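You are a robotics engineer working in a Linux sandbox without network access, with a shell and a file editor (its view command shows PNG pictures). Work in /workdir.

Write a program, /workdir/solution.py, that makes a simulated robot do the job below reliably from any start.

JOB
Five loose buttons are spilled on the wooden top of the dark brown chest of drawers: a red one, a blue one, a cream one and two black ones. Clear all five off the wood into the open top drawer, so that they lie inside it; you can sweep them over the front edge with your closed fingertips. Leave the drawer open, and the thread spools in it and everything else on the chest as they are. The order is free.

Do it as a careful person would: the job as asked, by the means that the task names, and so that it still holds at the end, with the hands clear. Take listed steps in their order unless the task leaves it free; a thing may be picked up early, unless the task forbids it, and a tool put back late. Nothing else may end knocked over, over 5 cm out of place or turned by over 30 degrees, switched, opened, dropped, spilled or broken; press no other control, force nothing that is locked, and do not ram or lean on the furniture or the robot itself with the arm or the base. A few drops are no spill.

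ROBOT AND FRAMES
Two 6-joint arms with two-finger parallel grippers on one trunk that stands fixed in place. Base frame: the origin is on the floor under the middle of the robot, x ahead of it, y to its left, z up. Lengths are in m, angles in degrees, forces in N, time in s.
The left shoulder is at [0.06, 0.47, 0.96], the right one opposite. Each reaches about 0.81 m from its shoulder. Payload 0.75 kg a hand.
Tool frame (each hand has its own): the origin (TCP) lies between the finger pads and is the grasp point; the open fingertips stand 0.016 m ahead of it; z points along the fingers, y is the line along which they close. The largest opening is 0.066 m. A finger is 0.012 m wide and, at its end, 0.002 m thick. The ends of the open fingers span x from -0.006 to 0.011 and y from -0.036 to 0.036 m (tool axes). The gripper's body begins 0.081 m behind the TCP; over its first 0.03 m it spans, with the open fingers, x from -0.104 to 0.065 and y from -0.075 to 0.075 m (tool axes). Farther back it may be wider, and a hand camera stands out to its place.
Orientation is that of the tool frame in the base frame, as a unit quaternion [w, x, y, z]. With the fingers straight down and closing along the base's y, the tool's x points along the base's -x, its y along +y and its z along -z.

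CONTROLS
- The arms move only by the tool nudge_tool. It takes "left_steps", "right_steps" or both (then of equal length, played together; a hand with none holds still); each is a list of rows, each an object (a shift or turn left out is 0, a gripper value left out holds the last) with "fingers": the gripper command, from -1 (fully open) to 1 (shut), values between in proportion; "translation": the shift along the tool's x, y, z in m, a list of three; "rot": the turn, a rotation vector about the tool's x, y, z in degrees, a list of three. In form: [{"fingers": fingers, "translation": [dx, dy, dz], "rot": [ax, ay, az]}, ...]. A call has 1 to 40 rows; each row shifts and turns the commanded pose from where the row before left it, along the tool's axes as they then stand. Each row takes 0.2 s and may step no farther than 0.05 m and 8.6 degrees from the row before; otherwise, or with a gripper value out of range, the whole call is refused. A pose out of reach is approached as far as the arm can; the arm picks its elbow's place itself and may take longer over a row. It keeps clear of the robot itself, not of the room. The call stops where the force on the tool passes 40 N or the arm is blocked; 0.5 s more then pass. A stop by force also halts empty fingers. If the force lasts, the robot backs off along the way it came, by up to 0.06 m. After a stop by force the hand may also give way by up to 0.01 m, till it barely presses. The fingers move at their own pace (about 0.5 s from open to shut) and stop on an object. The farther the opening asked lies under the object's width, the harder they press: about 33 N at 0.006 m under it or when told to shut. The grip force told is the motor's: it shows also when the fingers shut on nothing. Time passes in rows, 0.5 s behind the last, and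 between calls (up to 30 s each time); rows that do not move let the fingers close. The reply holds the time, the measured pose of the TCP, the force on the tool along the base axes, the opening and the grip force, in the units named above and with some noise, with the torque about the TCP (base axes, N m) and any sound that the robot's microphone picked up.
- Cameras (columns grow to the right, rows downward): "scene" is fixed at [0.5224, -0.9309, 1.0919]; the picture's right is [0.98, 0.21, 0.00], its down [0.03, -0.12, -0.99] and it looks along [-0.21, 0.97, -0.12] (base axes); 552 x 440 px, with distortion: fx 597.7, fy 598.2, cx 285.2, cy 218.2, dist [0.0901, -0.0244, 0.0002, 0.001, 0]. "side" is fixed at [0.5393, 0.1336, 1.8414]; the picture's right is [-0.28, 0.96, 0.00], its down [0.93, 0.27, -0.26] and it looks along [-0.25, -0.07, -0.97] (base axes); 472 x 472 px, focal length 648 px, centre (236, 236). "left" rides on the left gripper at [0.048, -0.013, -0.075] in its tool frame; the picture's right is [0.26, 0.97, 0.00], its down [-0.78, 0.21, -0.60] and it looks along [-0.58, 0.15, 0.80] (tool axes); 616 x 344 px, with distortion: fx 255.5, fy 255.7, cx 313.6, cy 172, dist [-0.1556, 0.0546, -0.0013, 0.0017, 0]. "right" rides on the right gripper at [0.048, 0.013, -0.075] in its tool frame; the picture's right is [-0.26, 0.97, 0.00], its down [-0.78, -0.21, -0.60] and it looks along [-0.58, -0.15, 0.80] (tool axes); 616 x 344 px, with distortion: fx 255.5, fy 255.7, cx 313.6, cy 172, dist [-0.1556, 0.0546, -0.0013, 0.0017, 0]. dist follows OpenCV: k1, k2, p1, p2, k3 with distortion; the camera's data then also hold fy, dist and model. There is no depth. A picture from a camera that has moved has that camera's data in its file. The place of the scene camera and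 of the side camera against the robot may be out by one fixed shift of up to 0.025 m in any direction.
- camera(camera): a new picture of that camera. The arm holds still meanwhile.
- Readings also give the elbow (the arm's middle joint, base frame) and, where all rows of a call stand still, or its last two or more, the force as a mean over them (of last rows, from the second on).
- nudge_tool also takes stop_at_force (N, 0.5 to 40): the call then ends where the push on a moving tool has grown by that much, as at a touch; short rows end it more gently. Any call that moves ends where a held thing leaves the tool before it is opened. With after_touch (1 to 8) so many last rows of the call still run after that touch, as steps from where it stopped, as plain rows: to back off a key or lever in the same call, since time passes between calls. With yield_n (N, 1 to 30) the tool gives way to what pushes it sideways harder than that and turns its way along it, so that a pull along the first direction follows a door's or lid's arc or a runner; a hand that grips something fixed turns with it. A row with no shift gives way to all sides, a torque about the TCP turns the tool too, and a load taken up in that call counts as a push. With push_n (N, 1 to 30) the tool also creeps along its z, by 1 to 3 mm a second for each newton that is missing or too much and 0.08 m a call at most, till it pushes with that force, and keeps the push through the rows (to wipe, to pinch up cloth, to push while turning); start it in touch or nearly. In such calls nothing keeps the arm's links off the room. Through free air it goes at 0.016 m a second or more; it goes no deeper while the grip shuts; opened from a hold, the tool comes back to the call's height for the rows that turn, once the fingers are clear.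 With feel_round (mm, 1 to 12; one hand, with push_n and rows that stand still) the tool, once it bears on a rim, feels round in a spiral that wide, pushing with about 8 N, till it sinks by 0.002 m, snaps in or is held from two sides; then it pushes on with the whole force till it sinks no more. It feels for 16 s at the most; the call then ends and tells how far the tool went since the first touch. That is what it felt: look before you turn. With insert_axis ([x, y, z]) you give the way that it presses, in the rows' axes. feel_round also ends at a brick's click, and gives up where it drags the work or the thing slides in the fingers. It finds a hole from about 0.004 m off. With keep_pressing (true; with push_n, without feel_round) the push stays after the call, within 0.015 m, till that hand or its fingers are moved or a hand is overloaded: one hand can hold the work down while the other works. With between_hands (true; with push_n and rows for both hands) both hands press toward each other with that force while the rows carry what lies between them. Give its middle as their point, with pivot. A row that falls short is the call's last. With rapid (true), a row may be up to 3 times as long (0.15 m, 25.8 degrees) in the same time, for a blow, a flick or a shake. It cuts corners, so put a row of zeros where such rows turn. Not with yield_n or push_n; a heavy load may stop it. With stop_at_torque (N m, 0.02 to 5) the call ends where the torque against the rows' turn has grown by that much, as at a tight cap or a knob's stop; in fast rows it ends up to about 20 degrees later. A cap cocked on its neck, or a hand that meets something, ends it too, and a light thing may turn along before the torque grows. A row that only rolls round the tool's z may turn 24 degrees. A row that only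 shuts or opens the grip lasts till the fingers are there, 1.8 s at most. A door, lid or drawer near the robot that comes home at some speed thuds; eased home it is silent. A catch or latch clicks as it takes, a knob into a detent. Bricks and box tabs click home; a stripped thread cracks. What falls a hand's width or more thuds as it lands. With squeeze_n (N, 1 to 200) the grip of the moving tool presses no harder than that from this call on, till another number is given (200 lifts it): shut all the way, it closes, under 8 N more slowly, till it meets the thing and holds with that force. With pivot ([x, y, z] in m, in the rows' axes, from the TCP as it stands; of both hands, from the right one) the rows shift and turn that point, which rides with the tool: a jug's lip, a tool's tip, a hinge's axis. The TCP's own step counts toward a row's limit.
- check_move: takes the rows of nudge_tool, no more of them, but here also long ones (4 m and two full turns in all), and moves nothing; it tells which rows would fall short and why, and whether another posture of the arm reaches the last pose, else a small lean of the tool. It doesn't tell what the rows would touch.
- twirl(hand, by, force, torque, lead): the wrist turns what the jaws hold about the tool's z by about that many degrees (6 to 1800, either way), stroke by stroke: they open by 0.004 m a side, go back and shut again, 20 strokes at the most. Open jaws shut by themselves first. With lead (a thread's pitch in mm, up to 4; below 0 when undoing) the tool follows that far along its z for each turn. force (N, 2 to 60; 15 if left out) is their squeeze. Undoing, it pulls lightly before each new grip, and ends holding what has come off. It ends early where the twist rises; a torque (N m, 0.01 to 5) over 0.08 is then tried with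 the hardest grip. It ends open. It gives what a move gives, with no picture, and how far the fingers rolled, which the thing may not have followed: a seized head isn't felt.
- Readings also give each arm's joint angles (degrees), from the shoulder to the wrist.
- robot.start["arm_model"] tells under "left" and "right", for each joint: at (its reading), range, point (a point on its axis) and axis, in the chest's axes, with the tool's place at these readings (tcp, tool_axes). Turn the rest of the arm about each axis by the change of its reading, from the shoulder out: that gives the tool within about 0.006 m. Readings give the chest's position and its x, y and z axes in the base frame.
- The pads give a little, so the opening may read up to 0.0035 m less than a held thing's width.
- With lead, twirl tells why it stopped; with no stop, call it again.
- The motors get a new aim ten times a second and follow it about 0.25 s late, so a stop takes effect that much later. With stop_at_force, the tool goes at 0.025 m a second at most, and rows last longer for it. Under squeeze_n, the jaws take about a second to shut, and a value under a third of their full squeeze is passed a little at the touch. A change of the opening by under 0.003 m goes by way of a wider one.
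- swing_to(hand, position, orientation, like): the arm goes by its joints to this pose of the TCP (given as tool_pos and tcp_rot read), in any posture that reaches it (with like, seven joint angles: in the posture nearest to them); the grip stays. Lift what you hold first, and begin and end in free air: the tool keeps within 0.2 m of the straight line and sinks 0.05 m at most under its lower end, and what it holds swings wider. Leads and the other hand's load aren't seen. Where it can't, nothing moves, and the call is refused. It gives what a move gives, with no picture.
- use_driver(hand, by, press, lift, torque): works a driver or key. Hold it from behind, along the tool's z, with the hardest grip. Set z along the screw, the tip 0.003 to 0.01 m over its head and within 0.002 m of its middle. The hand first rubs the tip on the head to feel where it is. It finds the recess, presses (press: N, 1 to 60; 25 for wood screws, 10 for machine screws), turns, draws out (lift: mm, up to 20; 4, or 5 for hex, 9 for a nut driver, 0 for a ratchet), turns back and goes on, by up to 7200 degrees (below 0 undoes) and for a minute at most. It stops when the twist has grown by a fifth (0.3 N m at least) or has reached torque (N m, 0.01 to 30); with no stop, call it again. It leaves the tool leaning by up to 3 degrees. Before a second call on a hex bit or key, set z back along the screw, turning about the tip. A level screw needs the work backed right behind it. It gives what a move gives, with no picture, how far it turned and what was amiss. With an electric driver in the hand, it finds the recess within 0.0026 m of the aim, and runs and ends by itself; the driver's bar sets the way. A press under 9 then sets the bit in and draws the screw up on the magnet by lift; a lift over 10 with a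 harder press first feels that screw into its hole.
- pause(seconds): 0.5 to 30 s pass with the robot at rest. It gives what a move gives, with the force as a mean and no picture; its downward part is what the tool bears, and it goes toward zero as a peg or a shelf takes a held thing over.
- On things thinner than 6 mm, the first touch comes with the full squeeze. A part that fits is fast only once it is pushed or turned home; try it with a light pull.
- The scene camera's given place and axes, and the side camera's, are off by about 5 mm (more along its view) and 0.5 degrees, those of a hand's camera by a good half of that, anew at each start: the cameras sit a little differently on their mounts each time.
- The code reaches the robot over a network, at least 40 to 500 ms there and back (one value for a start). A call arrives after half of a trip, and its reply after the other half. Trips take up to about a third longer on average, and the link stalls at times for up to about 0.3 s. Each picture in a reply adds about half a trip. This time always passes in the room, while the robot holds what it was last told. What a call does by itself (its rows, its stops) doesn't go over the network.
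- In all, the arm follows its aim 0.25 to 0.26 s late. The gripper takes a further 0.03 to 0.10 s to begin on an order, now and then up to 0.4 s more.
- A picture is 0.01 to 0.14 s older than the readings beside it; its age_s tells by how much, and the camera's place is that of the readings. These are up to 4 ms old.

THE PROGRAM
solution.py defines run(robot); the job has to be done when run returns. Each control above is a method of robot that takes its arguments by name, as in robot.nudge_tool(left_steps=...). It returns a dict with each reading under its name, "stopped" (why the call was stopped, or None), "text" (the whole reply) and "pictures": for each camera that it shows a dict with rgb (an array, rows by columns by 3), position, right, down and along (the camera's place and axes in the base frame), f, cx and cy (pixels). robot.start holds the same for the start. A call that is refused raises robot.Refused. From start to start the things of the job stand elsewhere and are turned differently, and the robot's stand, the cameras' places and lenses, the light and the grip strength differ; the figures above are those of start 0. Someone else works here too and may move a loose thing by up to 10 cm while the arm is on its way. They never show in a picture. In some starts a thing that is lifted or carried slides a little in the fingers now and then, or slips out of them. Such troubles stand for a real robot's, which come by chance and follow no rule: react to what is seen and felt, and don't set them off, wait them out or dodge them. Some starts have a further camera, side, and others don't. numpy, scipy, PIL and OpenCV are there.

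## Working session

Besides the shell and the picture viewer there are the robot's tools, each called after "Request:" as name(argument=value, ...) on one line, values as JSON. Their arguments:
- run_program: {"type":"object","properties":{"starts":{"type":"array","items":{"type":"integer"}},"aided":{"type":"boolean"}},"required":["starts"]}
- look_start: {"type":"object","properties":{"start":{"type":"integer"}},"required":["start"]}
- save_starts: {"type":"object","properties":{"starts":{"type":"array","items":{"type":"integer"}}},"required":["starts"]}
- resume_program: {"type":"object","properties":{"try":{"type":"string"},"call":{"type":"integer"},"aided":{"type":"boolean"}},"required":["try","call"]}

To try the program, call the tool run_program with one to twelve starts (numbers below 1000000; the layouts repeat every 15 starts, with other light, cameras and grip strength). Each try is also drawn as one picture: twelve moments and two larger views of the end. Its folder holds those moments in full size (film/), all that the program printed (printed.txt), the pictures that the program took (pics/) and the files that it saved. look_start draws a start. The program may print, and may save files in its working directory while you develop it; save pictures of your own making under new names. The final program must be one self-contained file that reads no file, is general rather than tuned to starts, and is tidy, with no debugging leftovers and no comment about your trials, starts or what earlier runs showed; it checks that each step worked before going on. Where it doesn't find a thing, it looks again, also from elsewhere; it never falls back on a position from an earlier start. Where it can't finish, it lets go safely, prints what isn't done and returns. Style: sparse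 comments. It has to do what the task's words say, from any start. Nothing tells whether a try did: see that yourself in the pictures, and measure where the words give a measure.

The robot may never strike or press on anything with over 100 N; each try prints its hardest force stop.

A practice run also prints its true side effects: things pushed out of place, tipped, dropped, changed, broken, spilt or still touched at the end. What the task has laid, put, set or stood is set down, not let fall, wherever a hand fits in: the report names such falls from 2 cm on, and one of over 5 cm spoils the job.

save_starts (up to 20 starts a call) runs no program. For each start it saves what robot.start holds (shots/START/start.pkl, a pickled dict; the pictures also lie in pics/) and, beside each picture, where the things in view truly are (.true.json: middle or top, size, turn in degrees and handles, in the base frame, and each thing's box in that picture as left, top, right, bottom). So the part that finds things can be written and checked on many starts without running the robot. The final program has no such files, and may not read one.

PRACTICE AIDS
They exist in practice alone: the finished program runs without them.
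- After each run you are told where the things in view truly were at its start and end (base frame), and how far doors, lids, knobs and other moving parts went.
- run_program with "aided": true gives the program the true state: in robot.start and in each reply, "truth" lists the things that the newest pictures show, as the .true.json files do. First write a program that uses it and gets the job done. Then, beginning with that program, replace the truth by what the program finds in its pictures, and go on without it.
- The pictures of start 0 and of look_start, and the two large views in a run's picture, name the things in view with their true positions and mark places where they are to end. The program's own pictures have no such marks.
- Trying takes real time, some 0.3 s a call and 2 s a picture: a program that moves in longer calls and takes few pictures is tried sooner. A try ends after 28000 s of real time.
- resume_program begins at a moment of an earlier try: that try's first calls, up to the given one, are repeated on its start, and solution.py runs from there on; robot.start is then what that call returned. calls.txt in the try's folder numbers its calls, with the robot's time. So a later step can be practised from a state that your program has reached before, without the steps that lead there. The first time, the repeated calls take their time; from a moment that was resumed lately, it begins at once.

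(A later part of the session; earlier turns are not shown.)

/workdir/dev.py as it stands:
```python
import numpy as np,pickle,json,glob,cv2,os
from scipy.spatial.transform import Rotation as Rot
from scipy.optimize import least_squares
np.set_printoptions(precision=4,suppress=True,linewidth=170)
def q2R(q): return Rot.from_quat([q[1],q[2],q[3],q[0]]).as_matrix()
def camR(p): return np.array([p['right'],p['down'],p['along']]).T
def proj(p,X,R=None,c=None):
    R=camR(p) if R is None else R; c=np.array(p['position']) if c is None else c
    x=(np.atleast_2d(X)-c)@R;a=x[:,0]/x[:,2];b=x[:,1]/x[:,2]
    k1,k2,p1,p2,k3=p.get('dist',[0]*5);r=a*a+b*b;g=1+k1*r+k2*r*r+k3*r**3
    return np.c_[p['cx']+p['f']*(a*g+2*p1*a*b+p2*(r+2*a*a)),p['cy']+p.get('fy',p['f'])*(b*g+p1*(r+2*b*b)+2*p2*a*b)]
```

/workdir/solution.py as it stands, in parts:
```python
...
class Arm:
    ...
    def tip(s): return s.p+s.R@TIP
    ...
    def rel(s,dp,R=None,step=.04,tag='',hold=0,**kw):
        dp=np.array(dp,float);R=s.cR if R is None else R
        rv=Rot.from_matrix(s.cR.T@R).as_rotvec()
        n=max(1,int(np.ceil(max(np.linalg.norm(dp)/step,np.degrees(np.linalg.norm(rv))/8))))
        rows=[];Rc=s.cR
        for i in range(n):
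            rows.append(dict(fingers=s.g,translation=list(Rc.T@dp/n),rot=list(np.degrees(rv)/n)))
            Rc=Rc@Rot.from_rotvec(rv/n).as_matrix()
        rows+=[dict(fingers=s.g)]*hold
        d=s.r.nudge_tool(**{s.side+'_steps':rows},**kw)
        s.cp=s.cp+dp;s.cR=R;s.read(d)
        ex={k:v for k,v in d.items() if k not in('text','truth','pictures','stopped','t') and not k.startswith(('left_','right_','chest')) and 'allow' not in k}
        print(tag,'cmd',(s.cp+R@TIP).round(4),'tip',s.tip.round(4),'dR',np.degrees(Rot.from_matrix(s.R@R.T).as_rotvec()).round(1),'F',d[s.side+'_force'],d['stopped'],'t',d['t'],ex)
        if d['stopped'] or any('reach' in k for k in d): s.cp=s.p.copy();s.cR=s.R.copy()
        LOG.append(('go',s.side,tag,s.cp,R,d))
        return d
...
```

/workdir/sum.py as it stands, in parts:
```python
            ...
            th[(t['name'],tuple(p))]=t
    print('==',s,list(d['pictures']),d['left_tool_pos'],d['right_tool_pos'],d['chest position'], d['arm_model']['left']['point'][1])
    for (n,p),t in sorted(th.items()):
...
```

View /workdir/v.png

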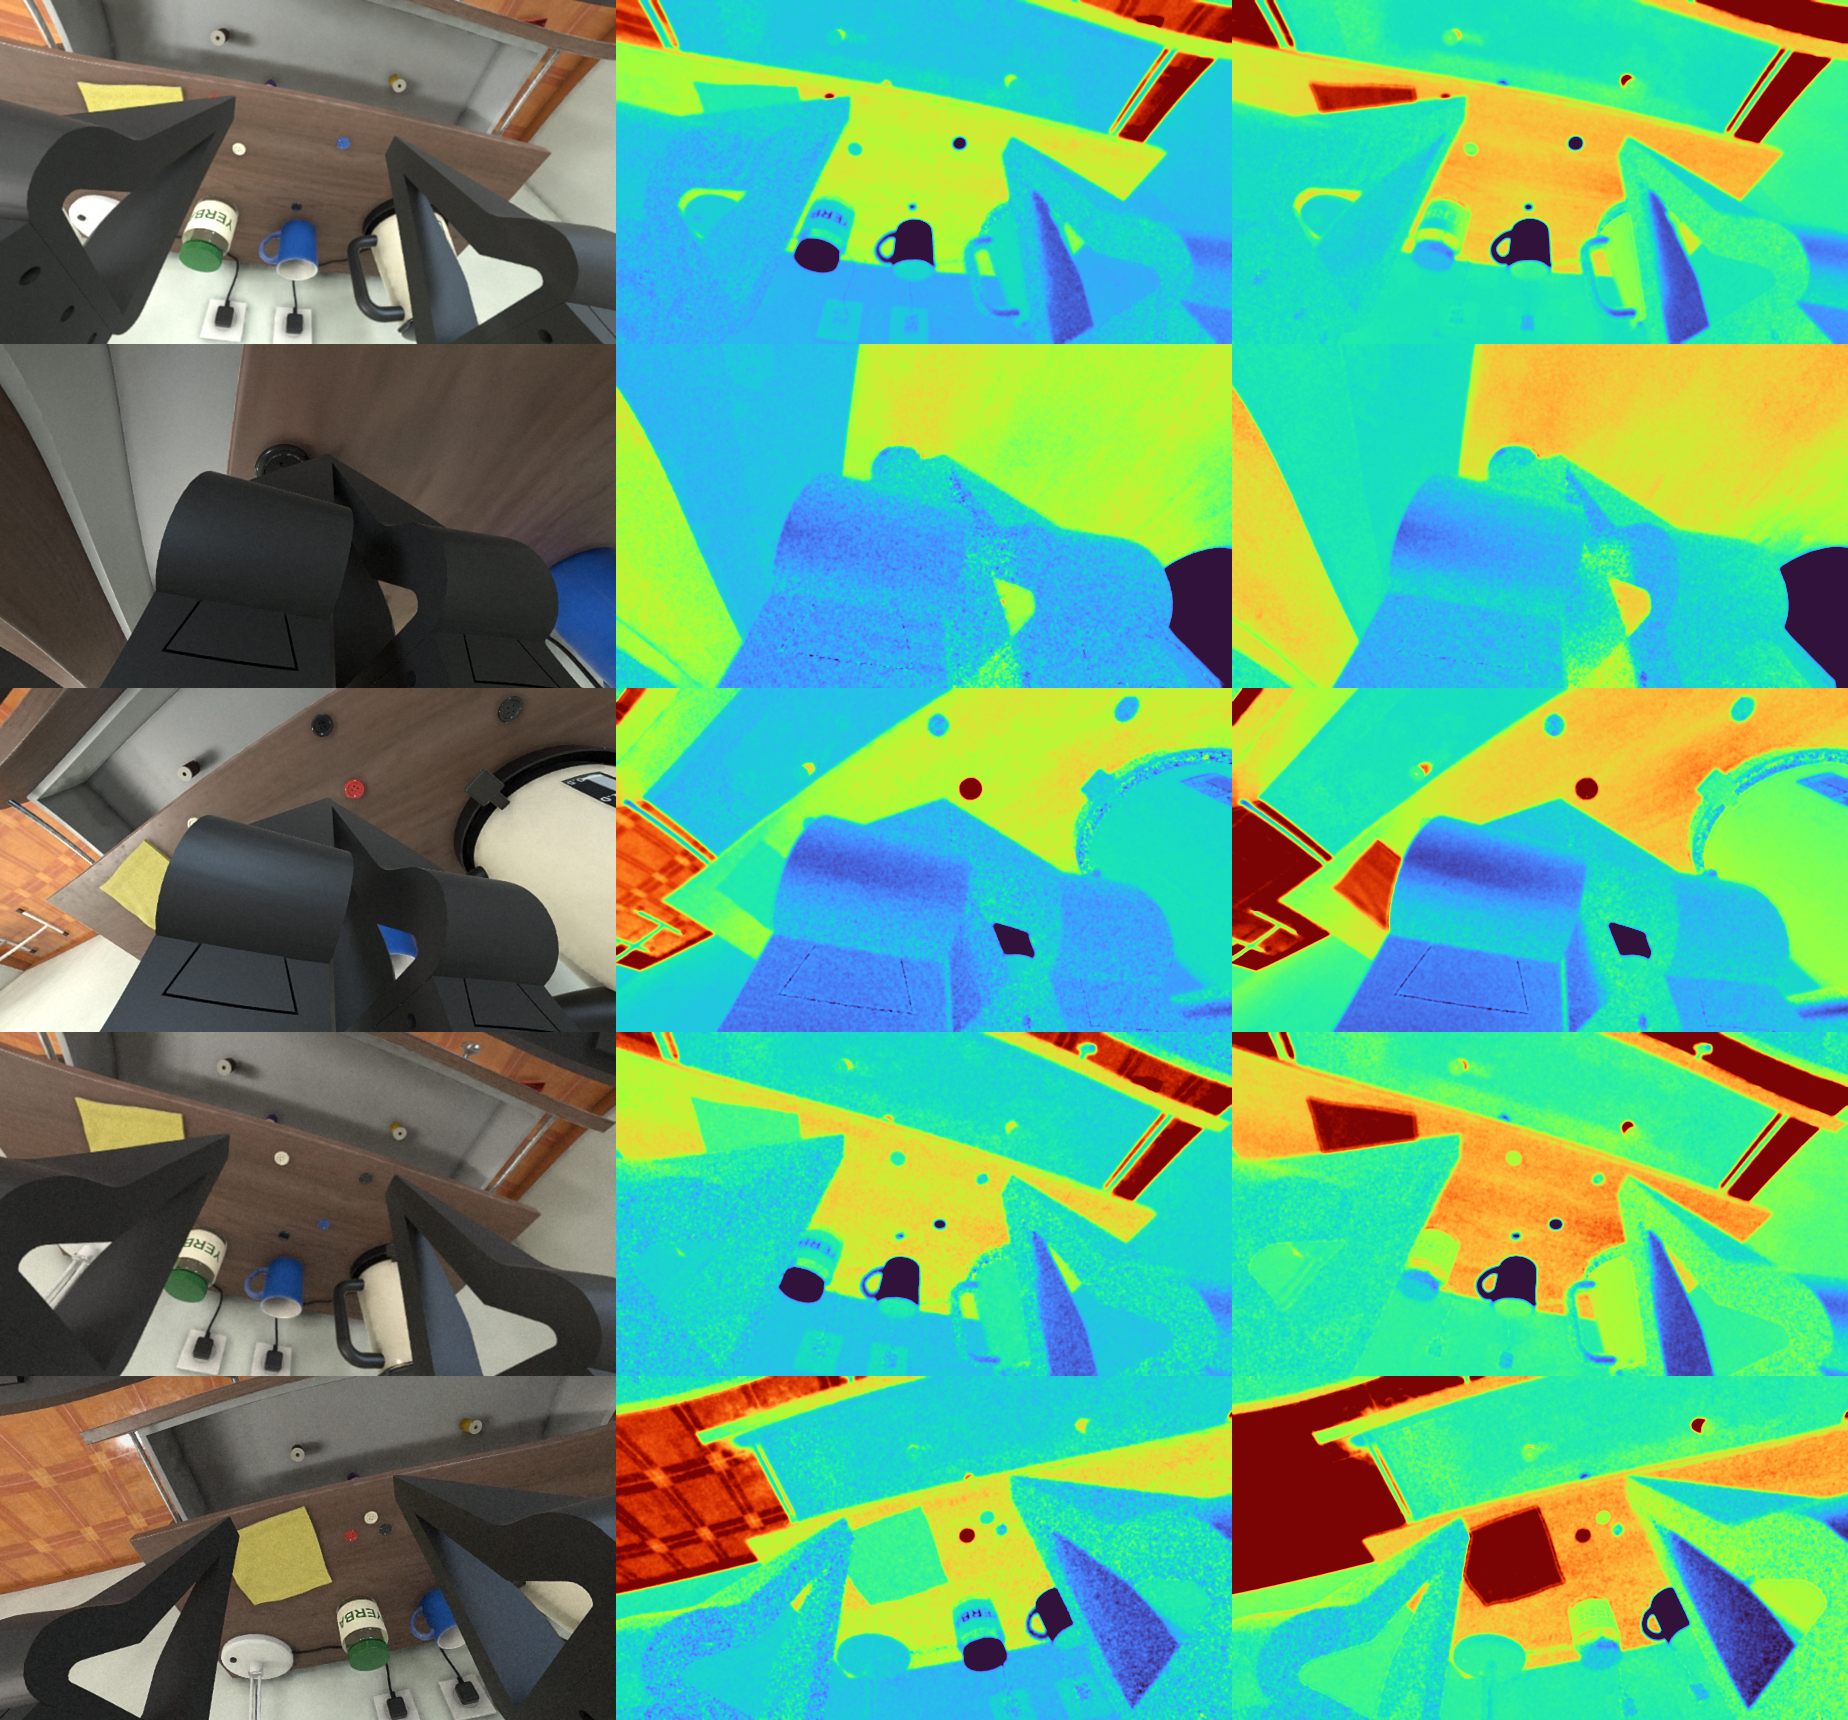

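```bash
cd /workdir; cat >> dev.py <<'E'
from scipy import ndimage as ndi
def unproj(p,U):
    K=np.array([[p['f'],0,p['cx']],[0,p.get('fy',p['f']),p['cy']],[0,0,1]])
    n=cv2.undistortPointsIter(np.asarray(U,float).reshape(-1,1,2),K,np.array(p.get('dist',[0]*5),float),None,None,(3,30,1e-6)).reshape(-1,2)
    return np.c_[n,np.ones(len(n))]
def onplane(p,U,z,R=None,c=None):
    R=camR(p) if R is None else R; c=np.array(p['position']) if c is None else c
    d=unproj(p,U)@R.T;return c+d*((z-c[2])/d[:,2])[:,None]
def quick(p):
    g=np.log(cv2.GaussianBlur(p['rgb'].astype(np.float32),(0,0),.8)+6);a=g[...,0]-g[...,1]
    w=np.median(a[(a>.12)&(a<.33)]);W=(a>w-.09)&(a<w+.25)
    lab,n=ndi.label(~W);out=[]
    for i,s in enumerate(ndi.find_objects(lab)):
        m=lab[s]==i+1
        if 25<m.sum()<3000 and s[0].start>0 and s[1].start>0 and s[0].stop<344 and s[1].stop<616:
            m=ndi.binary_fill_holes(m)
            v,u=np.nonzero(m);U=np.c_[u+s[1].start,v+s[0].start];X=onplane(p,U,.863)
            e=np.sqrt(np.linalg.eigvalsh(np.cov(X[:,:2].T)))*2
            if .007<e[0] and e[1]<.016 and e[0]/e[1]>.65: out.append(U.mean(0))
    return np.array(out).reshape(-1,2),a,w
E
cat > e3.py <<'E'
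from dev import *
import sys,itertools
res={}
for run in sorted(glob.glob('runs/005_*')):
    L=pickle.load(open(run+'/log.pkl','rb'));print(run)
    for l in L:
        if l[0]!='pic':continue
        cam=l[1];d=l[3];p=l[4]['pictures'][cam];T=l[4]['truth']
        B=np.array([t['centre'] for t in T if t['name']=='button'])+[0,0,.001]
        U,a,w=quick(p)
        if len(U)<2: continue
        tcp=np.array(d[cam+'_tool_pos']);Rt=q2R(d[cam+'_tcp_rot'])
        X=onplane(p,U,.863)
        best=None
        for i,j in itertools.product(range(len(U)),range(len(B))):
            o=B[j]-X[i]
            if np.linalg.norm(o)>.07:continue
            D=np.linalg.norm(X[:,None]+o-B,axis=2);sc=np.clip(.025-D.min(1),0,1).sum()-.1*np.linalg.norm(o)
            if best is None or sc>best[0]:best=(sc,D.argmin(1),D.min(1)<.025)
        if best is None or best[2].sum()<3: continue
        P=B[best[1][best[2]]];U=U[best[2]]
        def f(x):
            E=Rot.from_rotvec(x[:3]).as_matrix()
            return np.r_[(proj(p,P,E@camR(p),tcp+x[3:]+E@(p['position']-tcp))-U).ravel()/.5,x[3:]/.004]
        r=least_squares(f,np.zeros(6),loss='soft_l1')
        print(cam,len(P),tcp.round(2),np.array(d[cam+'_joint angles']).round()[[0,1,3,4,5,6]],'base',np.degrees(r.x[:3]).round(1),'tool',np.degrees(Rt.T@r.x[:3]).round(1),'mm',(r.x[3:]*1e3).round(0),'res',(np.abs(r.fun[:-3]).max()/2).round(1))
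E
python3 e3.py
```

```text
runs/005_start1
right 3 [ 0.3  -0.1   1.14] [ 57.  21.  46.   0. 113.  56.] base [4.6 3.5 2.9] tool [-4.7  3.5 -2.9] mm [-0.  0.  0.] res 0.1
right 5 [ 0.3  -0.03  1.13] [ 62.  40.  14.  -1. 121.  61.] base [6.5 0.7 3.9] tool [-6.7  0.9 -3.4] mm [-5. -2.  7.] res 0.3
right 3 [ 0.33 -0.05  1.03] [57. 31. 51.  0. 99. 58.] base [4.2 4.3 1.7] tool [-4.1  4.3 -1.8] mm [-2.  1.  1.] res 0.2
right 4 [ 0.36 -0.1   1.02] [ 60.  15.  81. -22.  74.  64.] base [3.4 4.  0.7] tool [-3.5  4.   0.7] mm [-4.  1. -2.] res 0.5
right 3 [ 0.39 -0.05  1.11] [ 59.  32.  36. -21.  98.  54.] base [3.4 3.9 2.7] tool [-4.2  3.9 -1. ] mm [-0. -0. -1.] res 0.3
right 5 [ 0.36 -0.09  1.02] [55. 21. 69. -8. 86. 10.] base [4.7 3.6 1. ] tool [-6.  -0.8 -0.3] mm [-3.  1. -1.] res 0.3
right 5 [ 0.39 -0.1   1.02] [ 51.  24.  65.  -7.  84. -38.] base [4.6 3.1 0.9] tool [-3.1 -4.6 -0. ] mm [-4.  2. -1.] res 0.3
right 5 [ 0.36 -0.09  1.02] [55. 22. 68. -8. 86. 10.] base [4.6 3.7 1.1] tool [-5.9 -0.8 -0.4] mm [-3.  2. -0.] res 0.3
right 3 [ 0.33 -0.05  1.04] [57. 31. 50.  0. 99. 57.] base [4.5 3.8 1.8] tool [-4.5  3.8 -1.8] mm [-2.  1.  2.] res 0.3
right 3 [ 0.36 -0.1   1.02] [ 55.  21.  69.  -8.  85. 100.] base [4.3 4.  1.2] tool [-0.4  6.  -0.6] mm [-2.  1.  1.] res 0.5
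left 4 [0.3  0.04 1.13] [ 62.  39.  16.  -1. 120.  61.] base [8.2 0.7 3.7] tool [-8.4  0.5 -3.2] mm [  4.   2. -12.] res 0.4
left 3 [0.33 0.05 1.02] [57. 33. 50.  0. 99. 57.] base [ 6.3 -2.5  2.5] tool [-6.2 -2.4 -2.7] mm [ 3.  3. -2.] res 0.5
left 5 [0.36 0.1  1.02] [ 60.  16.  80. -22.  74.  64.] base [ 4.  -3.1  1.9] tool [-4.5 -3.  -0.2] mm [2. 7. 2.] res 0.3
left 5 [0.36 0.1  1.02] [54. 22. 68. -8. 86. 10.] base [ 4.7 -3.4  1.8] tool [-5.9  1.1 -1.1] mm [4. 6. 1.] res 0.4
left 5 [0.4  0.1  1.01] [ 51.  25.  64.  -8.  85. -39.] base [ 4.1 -3.8  1.5] tool [-3.8  4.2 -0.8] mm [4. 3. 1.] res 0.3
left 3 [0.42 0.01 1.01] [ 54.  31.  58.  -7.  68. -34.] base [ 4.1 -3.6  1.9] tool [-3.8  4.3  0.5] mm [ 2.  2. -0.] res 0.6
left 5 [0.36 0.1  1.02] [54. 22. 68. -8. 86. 10.] base [ 5.  -3.6  2. ] tool [-6.2  1.3 -1.3] mm [3. 4. 1.] res 0.4
left 3 [0.33 0.05 1.03] [ 57.  31.  50.  -0. 100.  57.] base [ 6.3 -2.4  2.6] tool [-6.3 -2.5 -2.7] mm [ 2.  2. -2.] res 0.5
runs/005_start11
right 4 [ 0.3  -0.04  1.13] [ 62.  39.  14.  -1. 121.  61.] base [-2.1 -0.5 -3.2] tool [ 2.3 -0.7  3. ] mm [-0. -1.  0.] res 0.2
right 3 [ 0.36 -0.1   1.02] [ 60.  15.  81. -22.  74.  64.] base [-1.6 -1.8 -1.7] tool [ 2.2 -1.8  1. ] mm [ 2.  1. -0.] res 0.1
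right 3 [ 0.36 -0.1   1.02] [55. 21. 69. -8. 86. 10.] base [-2.9 -2.  -1.9] tool [3.6 0.8 1.4] mm [ 0. -0. -1.] res 0.1
right 3 [ 0.39 -0.1   1.01] [ 51.  24.  66.  -8.  84. -38.] base [-3.1 -2.2 -2. ] tool [2.2 3.3 1.5] mm [-1. -1. -0.] res 0.1
right 3 [ 0.41 -0.01  1.01] [ 55.  30.  59.  -7.  68. -34.] base [-1.9 -0.3 -1.8] tool [0.7 2.3 1. ] mm [ 1. -4.  0.] res 0.1
right 3 [ 0.36 -0.09  1.02] [55. 21. 69. -8. 86. 10.] base [-2.7 -2.  -1.9] tool [3.5 0.7 1.5] mm [-0. -1. -1.] res 0.1
left 4 [0.3  0.25 1.14] [ 42.  -6.  82.   0. 104.  42.] base [ 0.9 -0.8 -2.7] tool [-0.9 -0.7  2.7] mm [0. 3. 4.] res 0.2
left 3 [0.3  0.1  1.14] [ 57.  22.  45.  -0. 113.  56.] base [ 1.2 -1.  -2.6] tool [-1.2 -1.   2.6] mm [-0.  1.  2.] res 0.2
left 3 [0.3  0.04 1.13] [ 61.  39.  15.  -1. 121.  60.] base [ 1.2 -1.3 -1.9] tool [-1.1 -1.2  2. ] mm [-1. -1.  0.] res 0.1
left 4 [0.36 0.1  1.02] [ 60.  15.  81. -22.  74.  64.] base [ 1.9 -1.  -2.6] tool [-0.7 -1.   3.1] mm [-0.  1.  5.] res 0.1
left 4 [0.39 0.05 1.11] [ 60.  33.  35. -22.  99.  54.] base [ 2.  -0.7 -2.1] tool [-1.  -0.7  2.7] mm [-1.  1.  4.] res 0.2
left 4 [0.36 0.1  1.02] [55. 21. 68. -8. 86. 10.] base [ 1.1 -0.8 -3. ] tool [-1.  -0.2  3.1] mm [1. 2. 5.] res 0.3
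left 3 [0.39 0.1  1.01] [ 51.  24.  65.  -8.  85. -39.] base [ 0.8 -1.1 -2.7] tool [-1.1  0.4  2.8] mm [-1.  1.  4.] res 0.2
left 4 [0.36 0.09 1.02] [55. 21. 69. -8. 86. 10.] base [ 1.1 -0.9 -2.9] tool [-1.1 -0.3  3.1] mm [0. 2. 4.] res 0.3
left 3 [0.36 0.1  1.02] [ 54.  20.  70.  -8.  85. 100.] base [ 1.4 -0.9 -2.9] tool [ 0.1 -1.4  3. ] mm [-1.  2.  4.] res 0.2
left 3 [0.38 0.05 1.03] [ 59.  26.  60. -17.  84. 150.] base [ 2.  -0.8 -2.7] tool [ 0.9 -1.   3.2] mm [-1.  1.  3.] res 0.2
left 3 [0.25 0.45 1.11] [  6. -32. 109.   0. 103.   6.] base [ 1.  -0.1 -2.7] tool [-1.  -0.1  2.7] mm [0. 2. 2.] res 0.2
runs/005_start8
right 3 [ 0.39 -0.05  1.11] [ 59.  32.  36. -21.  98.  54.] base [-3.5 -1.8  4.4] tool [ 1.3 -1.8 -5.4] mm [ 0.  1. -1.] res 0.1
right 4 [ 0.4  -0.1   1.01] [ 51.  24.  65.  -8.  84. -39.] base [-3.2 -1.4  5.4] tool [ 1.4  2.2 -5.8] mm [-1. -0.  2.] res 0.2
right 3 [ 0.41 -0.    1.01] [ 55.  31.  57.  -7.  68. -34.] base [-3.9 -2.6  5. ] tool [ 1.   1.9 -6.5] mm [-1. -0.  0.] res 0.0
left 4 [0.3  0.1  1.13] [ 57.  21.  46.  -0. 113.  57.] base [-1.5 -0.3  2.4] tool [ 1.5 -0.3 -2.4] mm [-3. -1. -0.] res 0.2
left 4 [0.3  0.03 1.13] [ 62.  38.  17.  -1. 120.  61.] base [-1.6  0.2  2.4] tool [ 1.5  0.  -2.5] mm [-3. -1.  2.] res 0.2
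left 4 [0.33 0.04 1.02] [58. 33. 49.  0. 99. 58.] base [-1.4 -0.5  2.4] tool [ 1.4 -0.4 -2.4] mm [-4. -1. -0.] res 0.1
left 5 [0.36 0.1  1.02] [ 60.  16.  80. -22.  74.  64.] base [-2.2 -0.3  1.8] tool [ 1.3 -0.3 -2.5] mm [-3. -3.  0.] res 0.2
left 4 [0.39 0.05 1.11] [ 59.  34.  32. -21. 100.  53.] base [-2.3 -0.3  1.8] tool [ 1.3 -0.4 -2.6] mm [-2. -1.  0.] res 0.2
left 4 [0.36 0.09 1.02] [55. 22. 68. -8. 86. 10.] base [-1.5 -0.7  2.4] tool [ 0.4 -1.3 -2.6] mm [-2. -2. -0.] res 0.1
left 3 [0.4  0.09 1.01] [ 51.  26.  64.  -8.  85. -39.] base [-1.4 -0.4  2.2] tool [-0.4 -1.  -2.4] mm [-1. -3.  1.] res 0.1
left 4 [0.36 0.09 1.02] [55. 22. 67. -8. 86.  9.] base [-1.5 -0.5  2.3] tool [ 0.4 -1.1 -2.5] mm [-2. -2.  0.] res 0.1
left 4 [0.33 0.05 1.03] [ 57.  32.  49.  -0. 100.  57.] base [-1.2 -0.5  2.4] tool [ 1.2 -0.5 -2.4] mm [-4. -2. -1.] res 0.1
left 3 [0.36 0.09 1.02] [55. 22. 68. -8. 86. 99.] base [-1.9 -0.4  2.2] tool [ 1.4  0.8 -2.5] mm [-4. -3.  1.] res 0.1
left 3 [0.38 0.05 1.03] [ 59.  27.  60. -17.  84. 149.] base [-2.5 -0.5  1.9] tool [ 0.5  1.7 -2.7] mm [-4. -3.  1.] res 0.1
left 4 [0.25 0.45 1.11] [  7. -31. 108.   0. 103.   7.] base [-0.4 -1.   2.4] tool [ 0.4 -1.  -2.4] mm [-1.  0. -0.] res 0.1
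```

```bash
cd /workdir; cat >> dev.py <<'E'
def fk(m,q):
    R=np.eye(3);t=np.zeros(3)
    for a,p,ax,qq in zip(m['at'],m['point'],m['axis'],q):
        ax=np.array(ax);n=np.linalg.norm(ax)
        if n==0: continue
        r=Rot.from_rotvec(ax/n*np.radians(qq-a)).as_matrix();p=np.array(p)
        t=t+R@(p-r@p);R=R@r
    return R@np.array(m['tcp'])+t+[0,0,.96],R@np.array(m['tool_axes']).T
def ikn(m,p,R,q0):
    def f(q):
        a,b=fk(m,np.insert(q,2,0));return np.r_[a-p,.2*Rot.from_matrix(b@R.T).as_rotvec()]*1e3
    return least_squares(f,np.delete(q0,2)).x
E
cat > e5.py <<'E'
from dev import *
for run,s in(('runs/005_start1',1),('runs/005_start11',11)):
    L=pickle.load(open(run+'/log.pkl','rb'));st=pickle.load(open(f'shots/{s}/start.pkl','rb'));print(run)
    prev=None
    for l in L:
        if l[0]!='go' or l[1]!='left':continue
        side=l[1];d=l[5];m=st['arm_model'][side];q=np.array(d[side+'_joint angles'])
        p,R=fk(m,q);qc=ikn(m,l[3],l[4],q);qm=ikn(m,np.array(d[side+'_tool_pos']),q2R(d[side+'_tcp_rot']),q)
        print('fk',((p-d[side+'_tool_pos'])*1e3).round(1),'dq',(qm-prev).round() if prev is not None else '','err',(qm-qc).round(2));prev=qm
E
python3 e5.py
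```

```text
runs/005_start1
fk [ 0.1 -0.1 -0. ] dq  err [ 0.13  0.59 -0.26  0.61 -0.17  0.39]
fk [ 0.2 -0.4  0.1] dq [ 36.  26. -27.  -0.   1.  36.] err [-0.23 -0.84  0.57  0.27 -0.12 -0.05]
fk [0.2 0.  0.4] dq [ 15.  27. -36.  -0.  10.  15.] err [-0.01 -0.64  0.44  0.03 -0.06  0.11]
fk [ 0.1 -0.  -0.5] dq [  5.  17. -29.  -1.   7.   4.] err [ -0.41  10.93 -20.44   0.94  14.29  -0.52]
fk [ 0.1  0.1 -0.1] dq [ -5.  -5.  33.   1. -21.  -4.] err [ 0.11  2.25 -0.18  0.03 -0.    0.23]
fk [ 0.2 -0.2 -0. ] dq [  3. -18.  31. -22. -25.   6.] err [-0.44  2.2  -0.62  0.42  0.43 -0.53]
fk [ 0.3  0.  -0.1] dq [ -1.  18. -46.   1.  24. -11.] err [-0.28  0.09  0.43  0.29 -0.16 -0.07]
fk [ 0.2  0.4 -0.8] dq [ -4. -11.  34.  13. -12. -43.] err [-0.04  2.14 -0.17 -0.26  0.16  0.26]
fk [-0.4  0.2  0. ] dq [ -4.   3.  -4.   1.  -1. -49.] err [-0.11  0.27 -0.01  0.04  0.51  0.12]
fk [0.1 0.1 0.2] dq [  4.   6.  -6.   1. -17.   5.] err [-0.49 -0.1   0.6   0.21  0.47 -0.28]
fk [-0. -0. -0.] dq [ 0. -9. 10. -2. 18. 44.] err [-0.09  2.18 -0.38 -0.14 -0.16 -0.04]
fk [-0.1 -0.1 -0.4] dq [  2.   9. -18.   8.  14.  47.] err [-0.34  0.13  0.   -0.22  0.42 -0.03]
fk [-0.6 -0.2  0.1] dq [ -3. -10.  19.  -8. -13.  42.] err [-0.19  2.2  -0.66  0.18  0.51 -0.32]
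fk [-0.1  0.   0.3] dq [ 5.  5. -9. -9. -2. 50.] err [-0.38  0.07  0.1   0.34  0.48 -0.27]
fk [-0.   0.   0.1] dq [ -11.  -23.   16.   17.   17. -102.] err [-0.36  1.87 -0.68  0.07  0.26 -0.01]
fk [-0.1  0.1  0.3] dq [-41. -34.  31.   0.   2. -41.] err [ 0.7   1.14 -0.55  0.17 -0.15  0.62]
runs/005_start11
fk [0.2 0.4 0. ] dq  err [ 0.73  0.62 -0.68  0.23  0.04  0.56]
fk [-0.2  0.   0.1] dq [ 35.  26. -26.  -0.   0.  35.] err [-0.11 -1.21  1.03 -0.06 -0.23 -0.47]
fk [-0.1  0.2  0.1] dq [ 15.  27. -37.  -0.  10.  15.] err [ 0.31 -0.13  0.17 -0.49 -0.19 -0.22]
fk [-0.  -0.1 -0.2] dq [  4.  17. -29.  -1.   8.   4.] err [ -0.41  12.22 -22.81   0.92  16.04  -0.67]
fk [-0.   0.3 -0.4] dq [ -4.  -7.  35.   1. -22.  -3.] err [ 0.52  1.66  0.44 -0.41 -0.18  0.58]
fk [-0.2 -0.2  0.4] dq [  3. -18.  30. -22. -25.   7.] err [ 0.08  1.59 -0.08  0.1   0.35  0.17]
fk [-0.   0.2 -0.4] dq [ -1.  18. -46.   1.  24. -10.] err [ 0.41 -0.32  1.04 -0.06 -0.47  0.85]
fk [0.4 0.2 0. ] dq [ -5. -11.  33.  13. -12. -44.] err [ 0.06  1.91 -0.62 -0.06  0.34  0.44]
fk [-0.1  0.  -0.1] dq [ -4.   3.  -3.   0.  -2. -49.] err [ 0.04 -0.41  1.09  0.   -0.13  0.17]
fk [-0.4 -0.2  0.5] dq [  4.   6.  -7.   1. -17.   5.] err [-0.03 -0.4   1.08 -0.28  0.17  0.3 ]
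fk [ 0.1  0.4 -0.5] dq [ -0. -10.  11.  -1.  17.  43.] err [ 0.33  1.49  0.47 -0.21 -0.79  0.07]
fk [-0.2  0.2 -0.5] dq [  2.  10. -19.   8.  14.  47.] err [-0.21  0.19  0.18 -0.29 -0.15  0.09]
fk [-0.3 -0.1 -0. ] dq [ -2. -11.  20.  -8. -14.  42.] err [ 0.1   1.39  0.59  0.29 -0.44  0.06]
fk [ 0.5 -0.1 -0.3] dq [  5.   6. -10. -10.  -2.  50.] err [-0.1   0.09  0.02 -0.15  0.25 -0.03]
fk [-0.1  0.2 -0.1] dq [ -11.  -23.   17.   17.   17. -101.] err [ 0.38  1.26  0.33 -0.1  -0.6   0.82]
fk [ 0.1 -0.   0.2] dq [-42. -35.  31.   0.   2. -43.] err [-0.22  0.41  0.45  0.36 -0.78 -0.26]
```

```bash
cd /workdir; mkdir -p src; cat > src/a_motion.py <<'E'
"""Sweeps five buttons off the top of the chest into its open drawer with the closed fingertips."""
import cv2
import numpy as np
from scipy import ndimage as ndi
from scipy.optimize import least_squares
from scipy.spatial.transform import Rotation as Rot

UP = np.array([0.0, 0.0, 1.0])
DOWN = np.diag([-1.0, 1.0, -1.0])
TIP = np.array([0.003, 0.0, 0.016])        # middle of the closed fingers' end, tool frame
PLAY = np.radians([0.25, 0.95, 0.5, 0.25, 0.3, 0.25])   # how far friction holds each joint back
LOWEST = np.radians([-120, -60, 22, -80, 20, -166])
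HIGHEST = np.radians([120, 74, 155, 80, 121, 166])
OPEN, SHUT = -1, 1


class Trouble(Exception):
    pass


# ---------------------------------------------------------------- arms

def turn(axis, angle):
    c, s = np.cos(angle), np.sin(angle)
    i, j = (axis + 1) % 3, (axis + 2) % 3
    m = np.zeros(np.shape(angle) + (3, 3))
    m[..., axis, axis] = 1
    m[..., i, i], m[..., i, j], m[..., j, i], m[..., j, j] = c, -s, s, c
    return m


def unit(v):
    return v / np.linalg.norm(v)


def upright(yaw=0.0, lean=0.0):
    return turn(2, np.radians(yaw)) @ turn(1, -np.radians(lean)) @ DOWN


class Arm:
    """One arm. Places are those of the fingertip; joints are counted from the stretched-out arm."""

    def __init__(self, robot, side):
        self.robot, self.side = robot, side
        self.sign = 1 if side == "left" else -1
        model = robot.start["arm_model"][side]
        shoulder, elbow, wrist = np.array(model["point"])[[1, 3, 5]]
        self.shoulder = shoulder + robot.start["chest position"]
        self.links = np.linalg.norm([elbow - shoulder, wrist - elbow, model["tcp"] - wrist], axis=1)
        self.fingers = OPEN
        self.heard = ""
        self.twist = np.zeros(3)
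        self.read(robot.start)
        self.take_up()

    def fk(self, q):
        upper = turn(2, q[..., 0]) @ turn(1, q[..., 1])
        fore = upper @ turn(1, q[..., 2])
        tool = fore @ turn(2, q[..., 3]) @ turn(1, q[..., 4]) @ turn(2, q[..., 5])
        reach = np.stack([upper[..., 2], fore[..., 2], tool[..., 2]], -1) @ self.links
        return self.shoulder + reach + tool @ TIP, tool

    def ik(self, tip, axes):
        a, b, c = self.links
        w = tip - axes @ (TIP + c * UP) - self.shoulder
        base = np.arctan2(w[..., 1], w[..., 0])
        elbow = np.arccos(np.clip(((w * w).sum(-1) - a * a - b * b) / (2 * a * b), -1, 1))
        lift = (np.arctan2(np.hypot(w[..., 0], w[..., 1]), w[..., 2])
                - np.arctan2(b * np.sin(elbow), a + b * np.cos(elbow)))
        m = np.swapaxes(turn(2, base) @ turn(1, lift + elbow), -1, -2) @ axes
        return np.stack([base, lift, elbow, np.arctan2(m[..., 1, 2], m[..., 0, 2]),
                         np.arccos(np.clip(m[..., 2, 2], -1, 1)), np.arctan2(m[..., 2, 1], -m[..., 2, 0])], -1)

    def read(self, reply):
        w, x, y, z = reply[self.side + "_tcp_rot"]
        self.axes = Rot.from_quat([x, y, z, w]).as_matrix()
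        self.tip = reply[self.side + "_tool_pos"] + self.axes @ TIP
        self.q = self.ik(self.tip, self.axes)
        self.width = reply[self.side + "_gripper_width"]
        self.heard += str(reply.get("heard", ""))

    def take_up(self):
        self.aim, self.drive, self.bias = self.q.copy(), np.zeros(6), np.zeros(6)

    def skew(self, q, twist=None):
        """Rotation from the hand's axes as read to its true axes; it rides with the wrist."""
        wrist = self.fk(q)[1] @ turn(2, -q[5])
        return Rot.from_rotvec(wrist @ (self.twist if twist is None else twist)).as_matrix()

    def follow(self, path, free=True, rest=1, start=None):
        """Runs through the joint angles of path, one row each, with the joints' friction fed forward."""
        last = self.q if start is None else start
        for first in range(0, len(path), 16):
            rows = []
            for q in path[first:first + 16]:
                self.drive = np.clip(self.drive + (q - last) / np.radians(0.1), -1, 1)
                rows += self.rows_to(q + PLAY * self.drive - self.bias)
                last = q
            rows += [{"fingers": self.fingers}] * rest
            reply = self.robot.nudge_tool(**{self.side + "_steps": rows})
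            self.read(reply)
            short = [k for k in reply if "out of reach" in k]
            if reply["stopped"] or short:
                self.take_up()
                raise Trouble(f"{self.side} arm halted: {reply['stopped'] or reply[short[0]]}")
        if free:
            self.bias = self.q - self.aim + PLAY * self.drive

    def rows_to(self, aim):
        (p0, r0), (p1, r1) = self.fk(self.aim), self.fk(aim)
        shift = (p1 - r1 @ TIP) - (p0 - r0 @ TIP)
        rot = Rot.from_matrix(r0.T @ r1).as_rotvec()
        n = int(max(np.linalg.norm(shift) / 0.048, np.degrees(np.linalg.norm(rot)) / 8.4)) + 1
        self.aim = aim
        return [{"fingers": self.fingers, "rot": np.degrees(rot / n).tolist(),
                 "translation": ((r0 @ Rot.from_rotvec(rot * k / n).as_matrix()).T @ shift / n).tolist()}
                for k in range(n)]

    def line(self, tip, axes, step=0.025):
        rot = Rot.from_matrix(axes @ self.axes.T).as_rotvec()
        n = int(max(np.linalg.norm(tip - self.tip) / step, np.degrees(np.linalg.norm(rot)) / 6)) + 1
        s = np.arange(1, n + 1)[:, None] / n
        return self.ik(self.tip + s * (tip - self.tip), Rot.from_rotvec(s * rot).as_matrix() @ self.axes)

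    def arc(self, q0, q1):
        n = int(max(np.linalg.norm(self.fk(q1)[0] - self.fk(q0)[0]) / 0.03, np.degrees(abs(q1 - q0).max()) / 7)) + 1
        return q0 + np.arange(1, n + 1)[:, None] / n * (q1 - q0)

    def go(self, tip, axes=None, step=0.025):
        self.follow(self.line(np.asarray(tip, float), self.axes if axes is None else axes, step))

    def grip(self, fingers):
        if fingers != self.fingers:
            self.fingers = fingers
            self.read(self.robot.nudge_tool(**{self.side + "_steps": [{"fingers": fingers}] * 4}))

    def home(self):
        return self.ik(self.shoulder + [0.2, 0.0, 0.12], DOWN)

    def shot(self):
        return self.robot.camera(camera=self.side)["pictures"][self.side]


def in_range(q):
    return ((q > LOWEST) & (q < HIGHEST)).all(-1)
E
cat src/a_motion.py - > solution.py <<'E'
import pickle
def run(robot):
    LOG=[];np.set_printoptions(precision=2,suppress=True)
    T={t['name']:t for t in robot.start['truth']}
    edge=T['top chest drawer inside']['top'][0]-.047
    A=[Arm(robot,s) for s in('left','right')]
    out=open('motion.txt','w')
    for a in A:
        a.go([min(a.tip[0],.3),a.tip[1],1.08],DOWN);a.follow(a.arc(a.q,a.home()))
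    for a in A:
        s=a.sign
        for x,y,z,yaw in[(.3,.36,1.1,0),(.3,.22,1.1,0),(.3,.1,1.08,-15),(edge-.03,.1,.99,-20),(edge-.03,.25,.99,0),(edge-.03,.4,.99,0)]:
            p=np.array([x,y*s,z]);R=upright(yaw*s,5)
            a.follow(a.arc(a.q,a.ik(p,R)))
            print(a.side,(a.tip-p)*1e3,np.degrees(a.bias),file=out)
            pic=a.shot();LOG.append(dict(side=a.side,pic=pic,tip=a.tip,axes=a.axes,q=a.q,width=a.width))
        a.follow(a.arc(a.q,a.home()))
    d=robot.camera(camera='side')
    out.close()
    st={k:v for k,v in robot.start.items() if k!='pictures'}
    pickle.dump(dict(views=LOG,start=st,truth=d['truth']+robot.start['truth'],side=d['pictures']['side']),open('survey.pkl','wb'))
E
```

```text
(no output)
```

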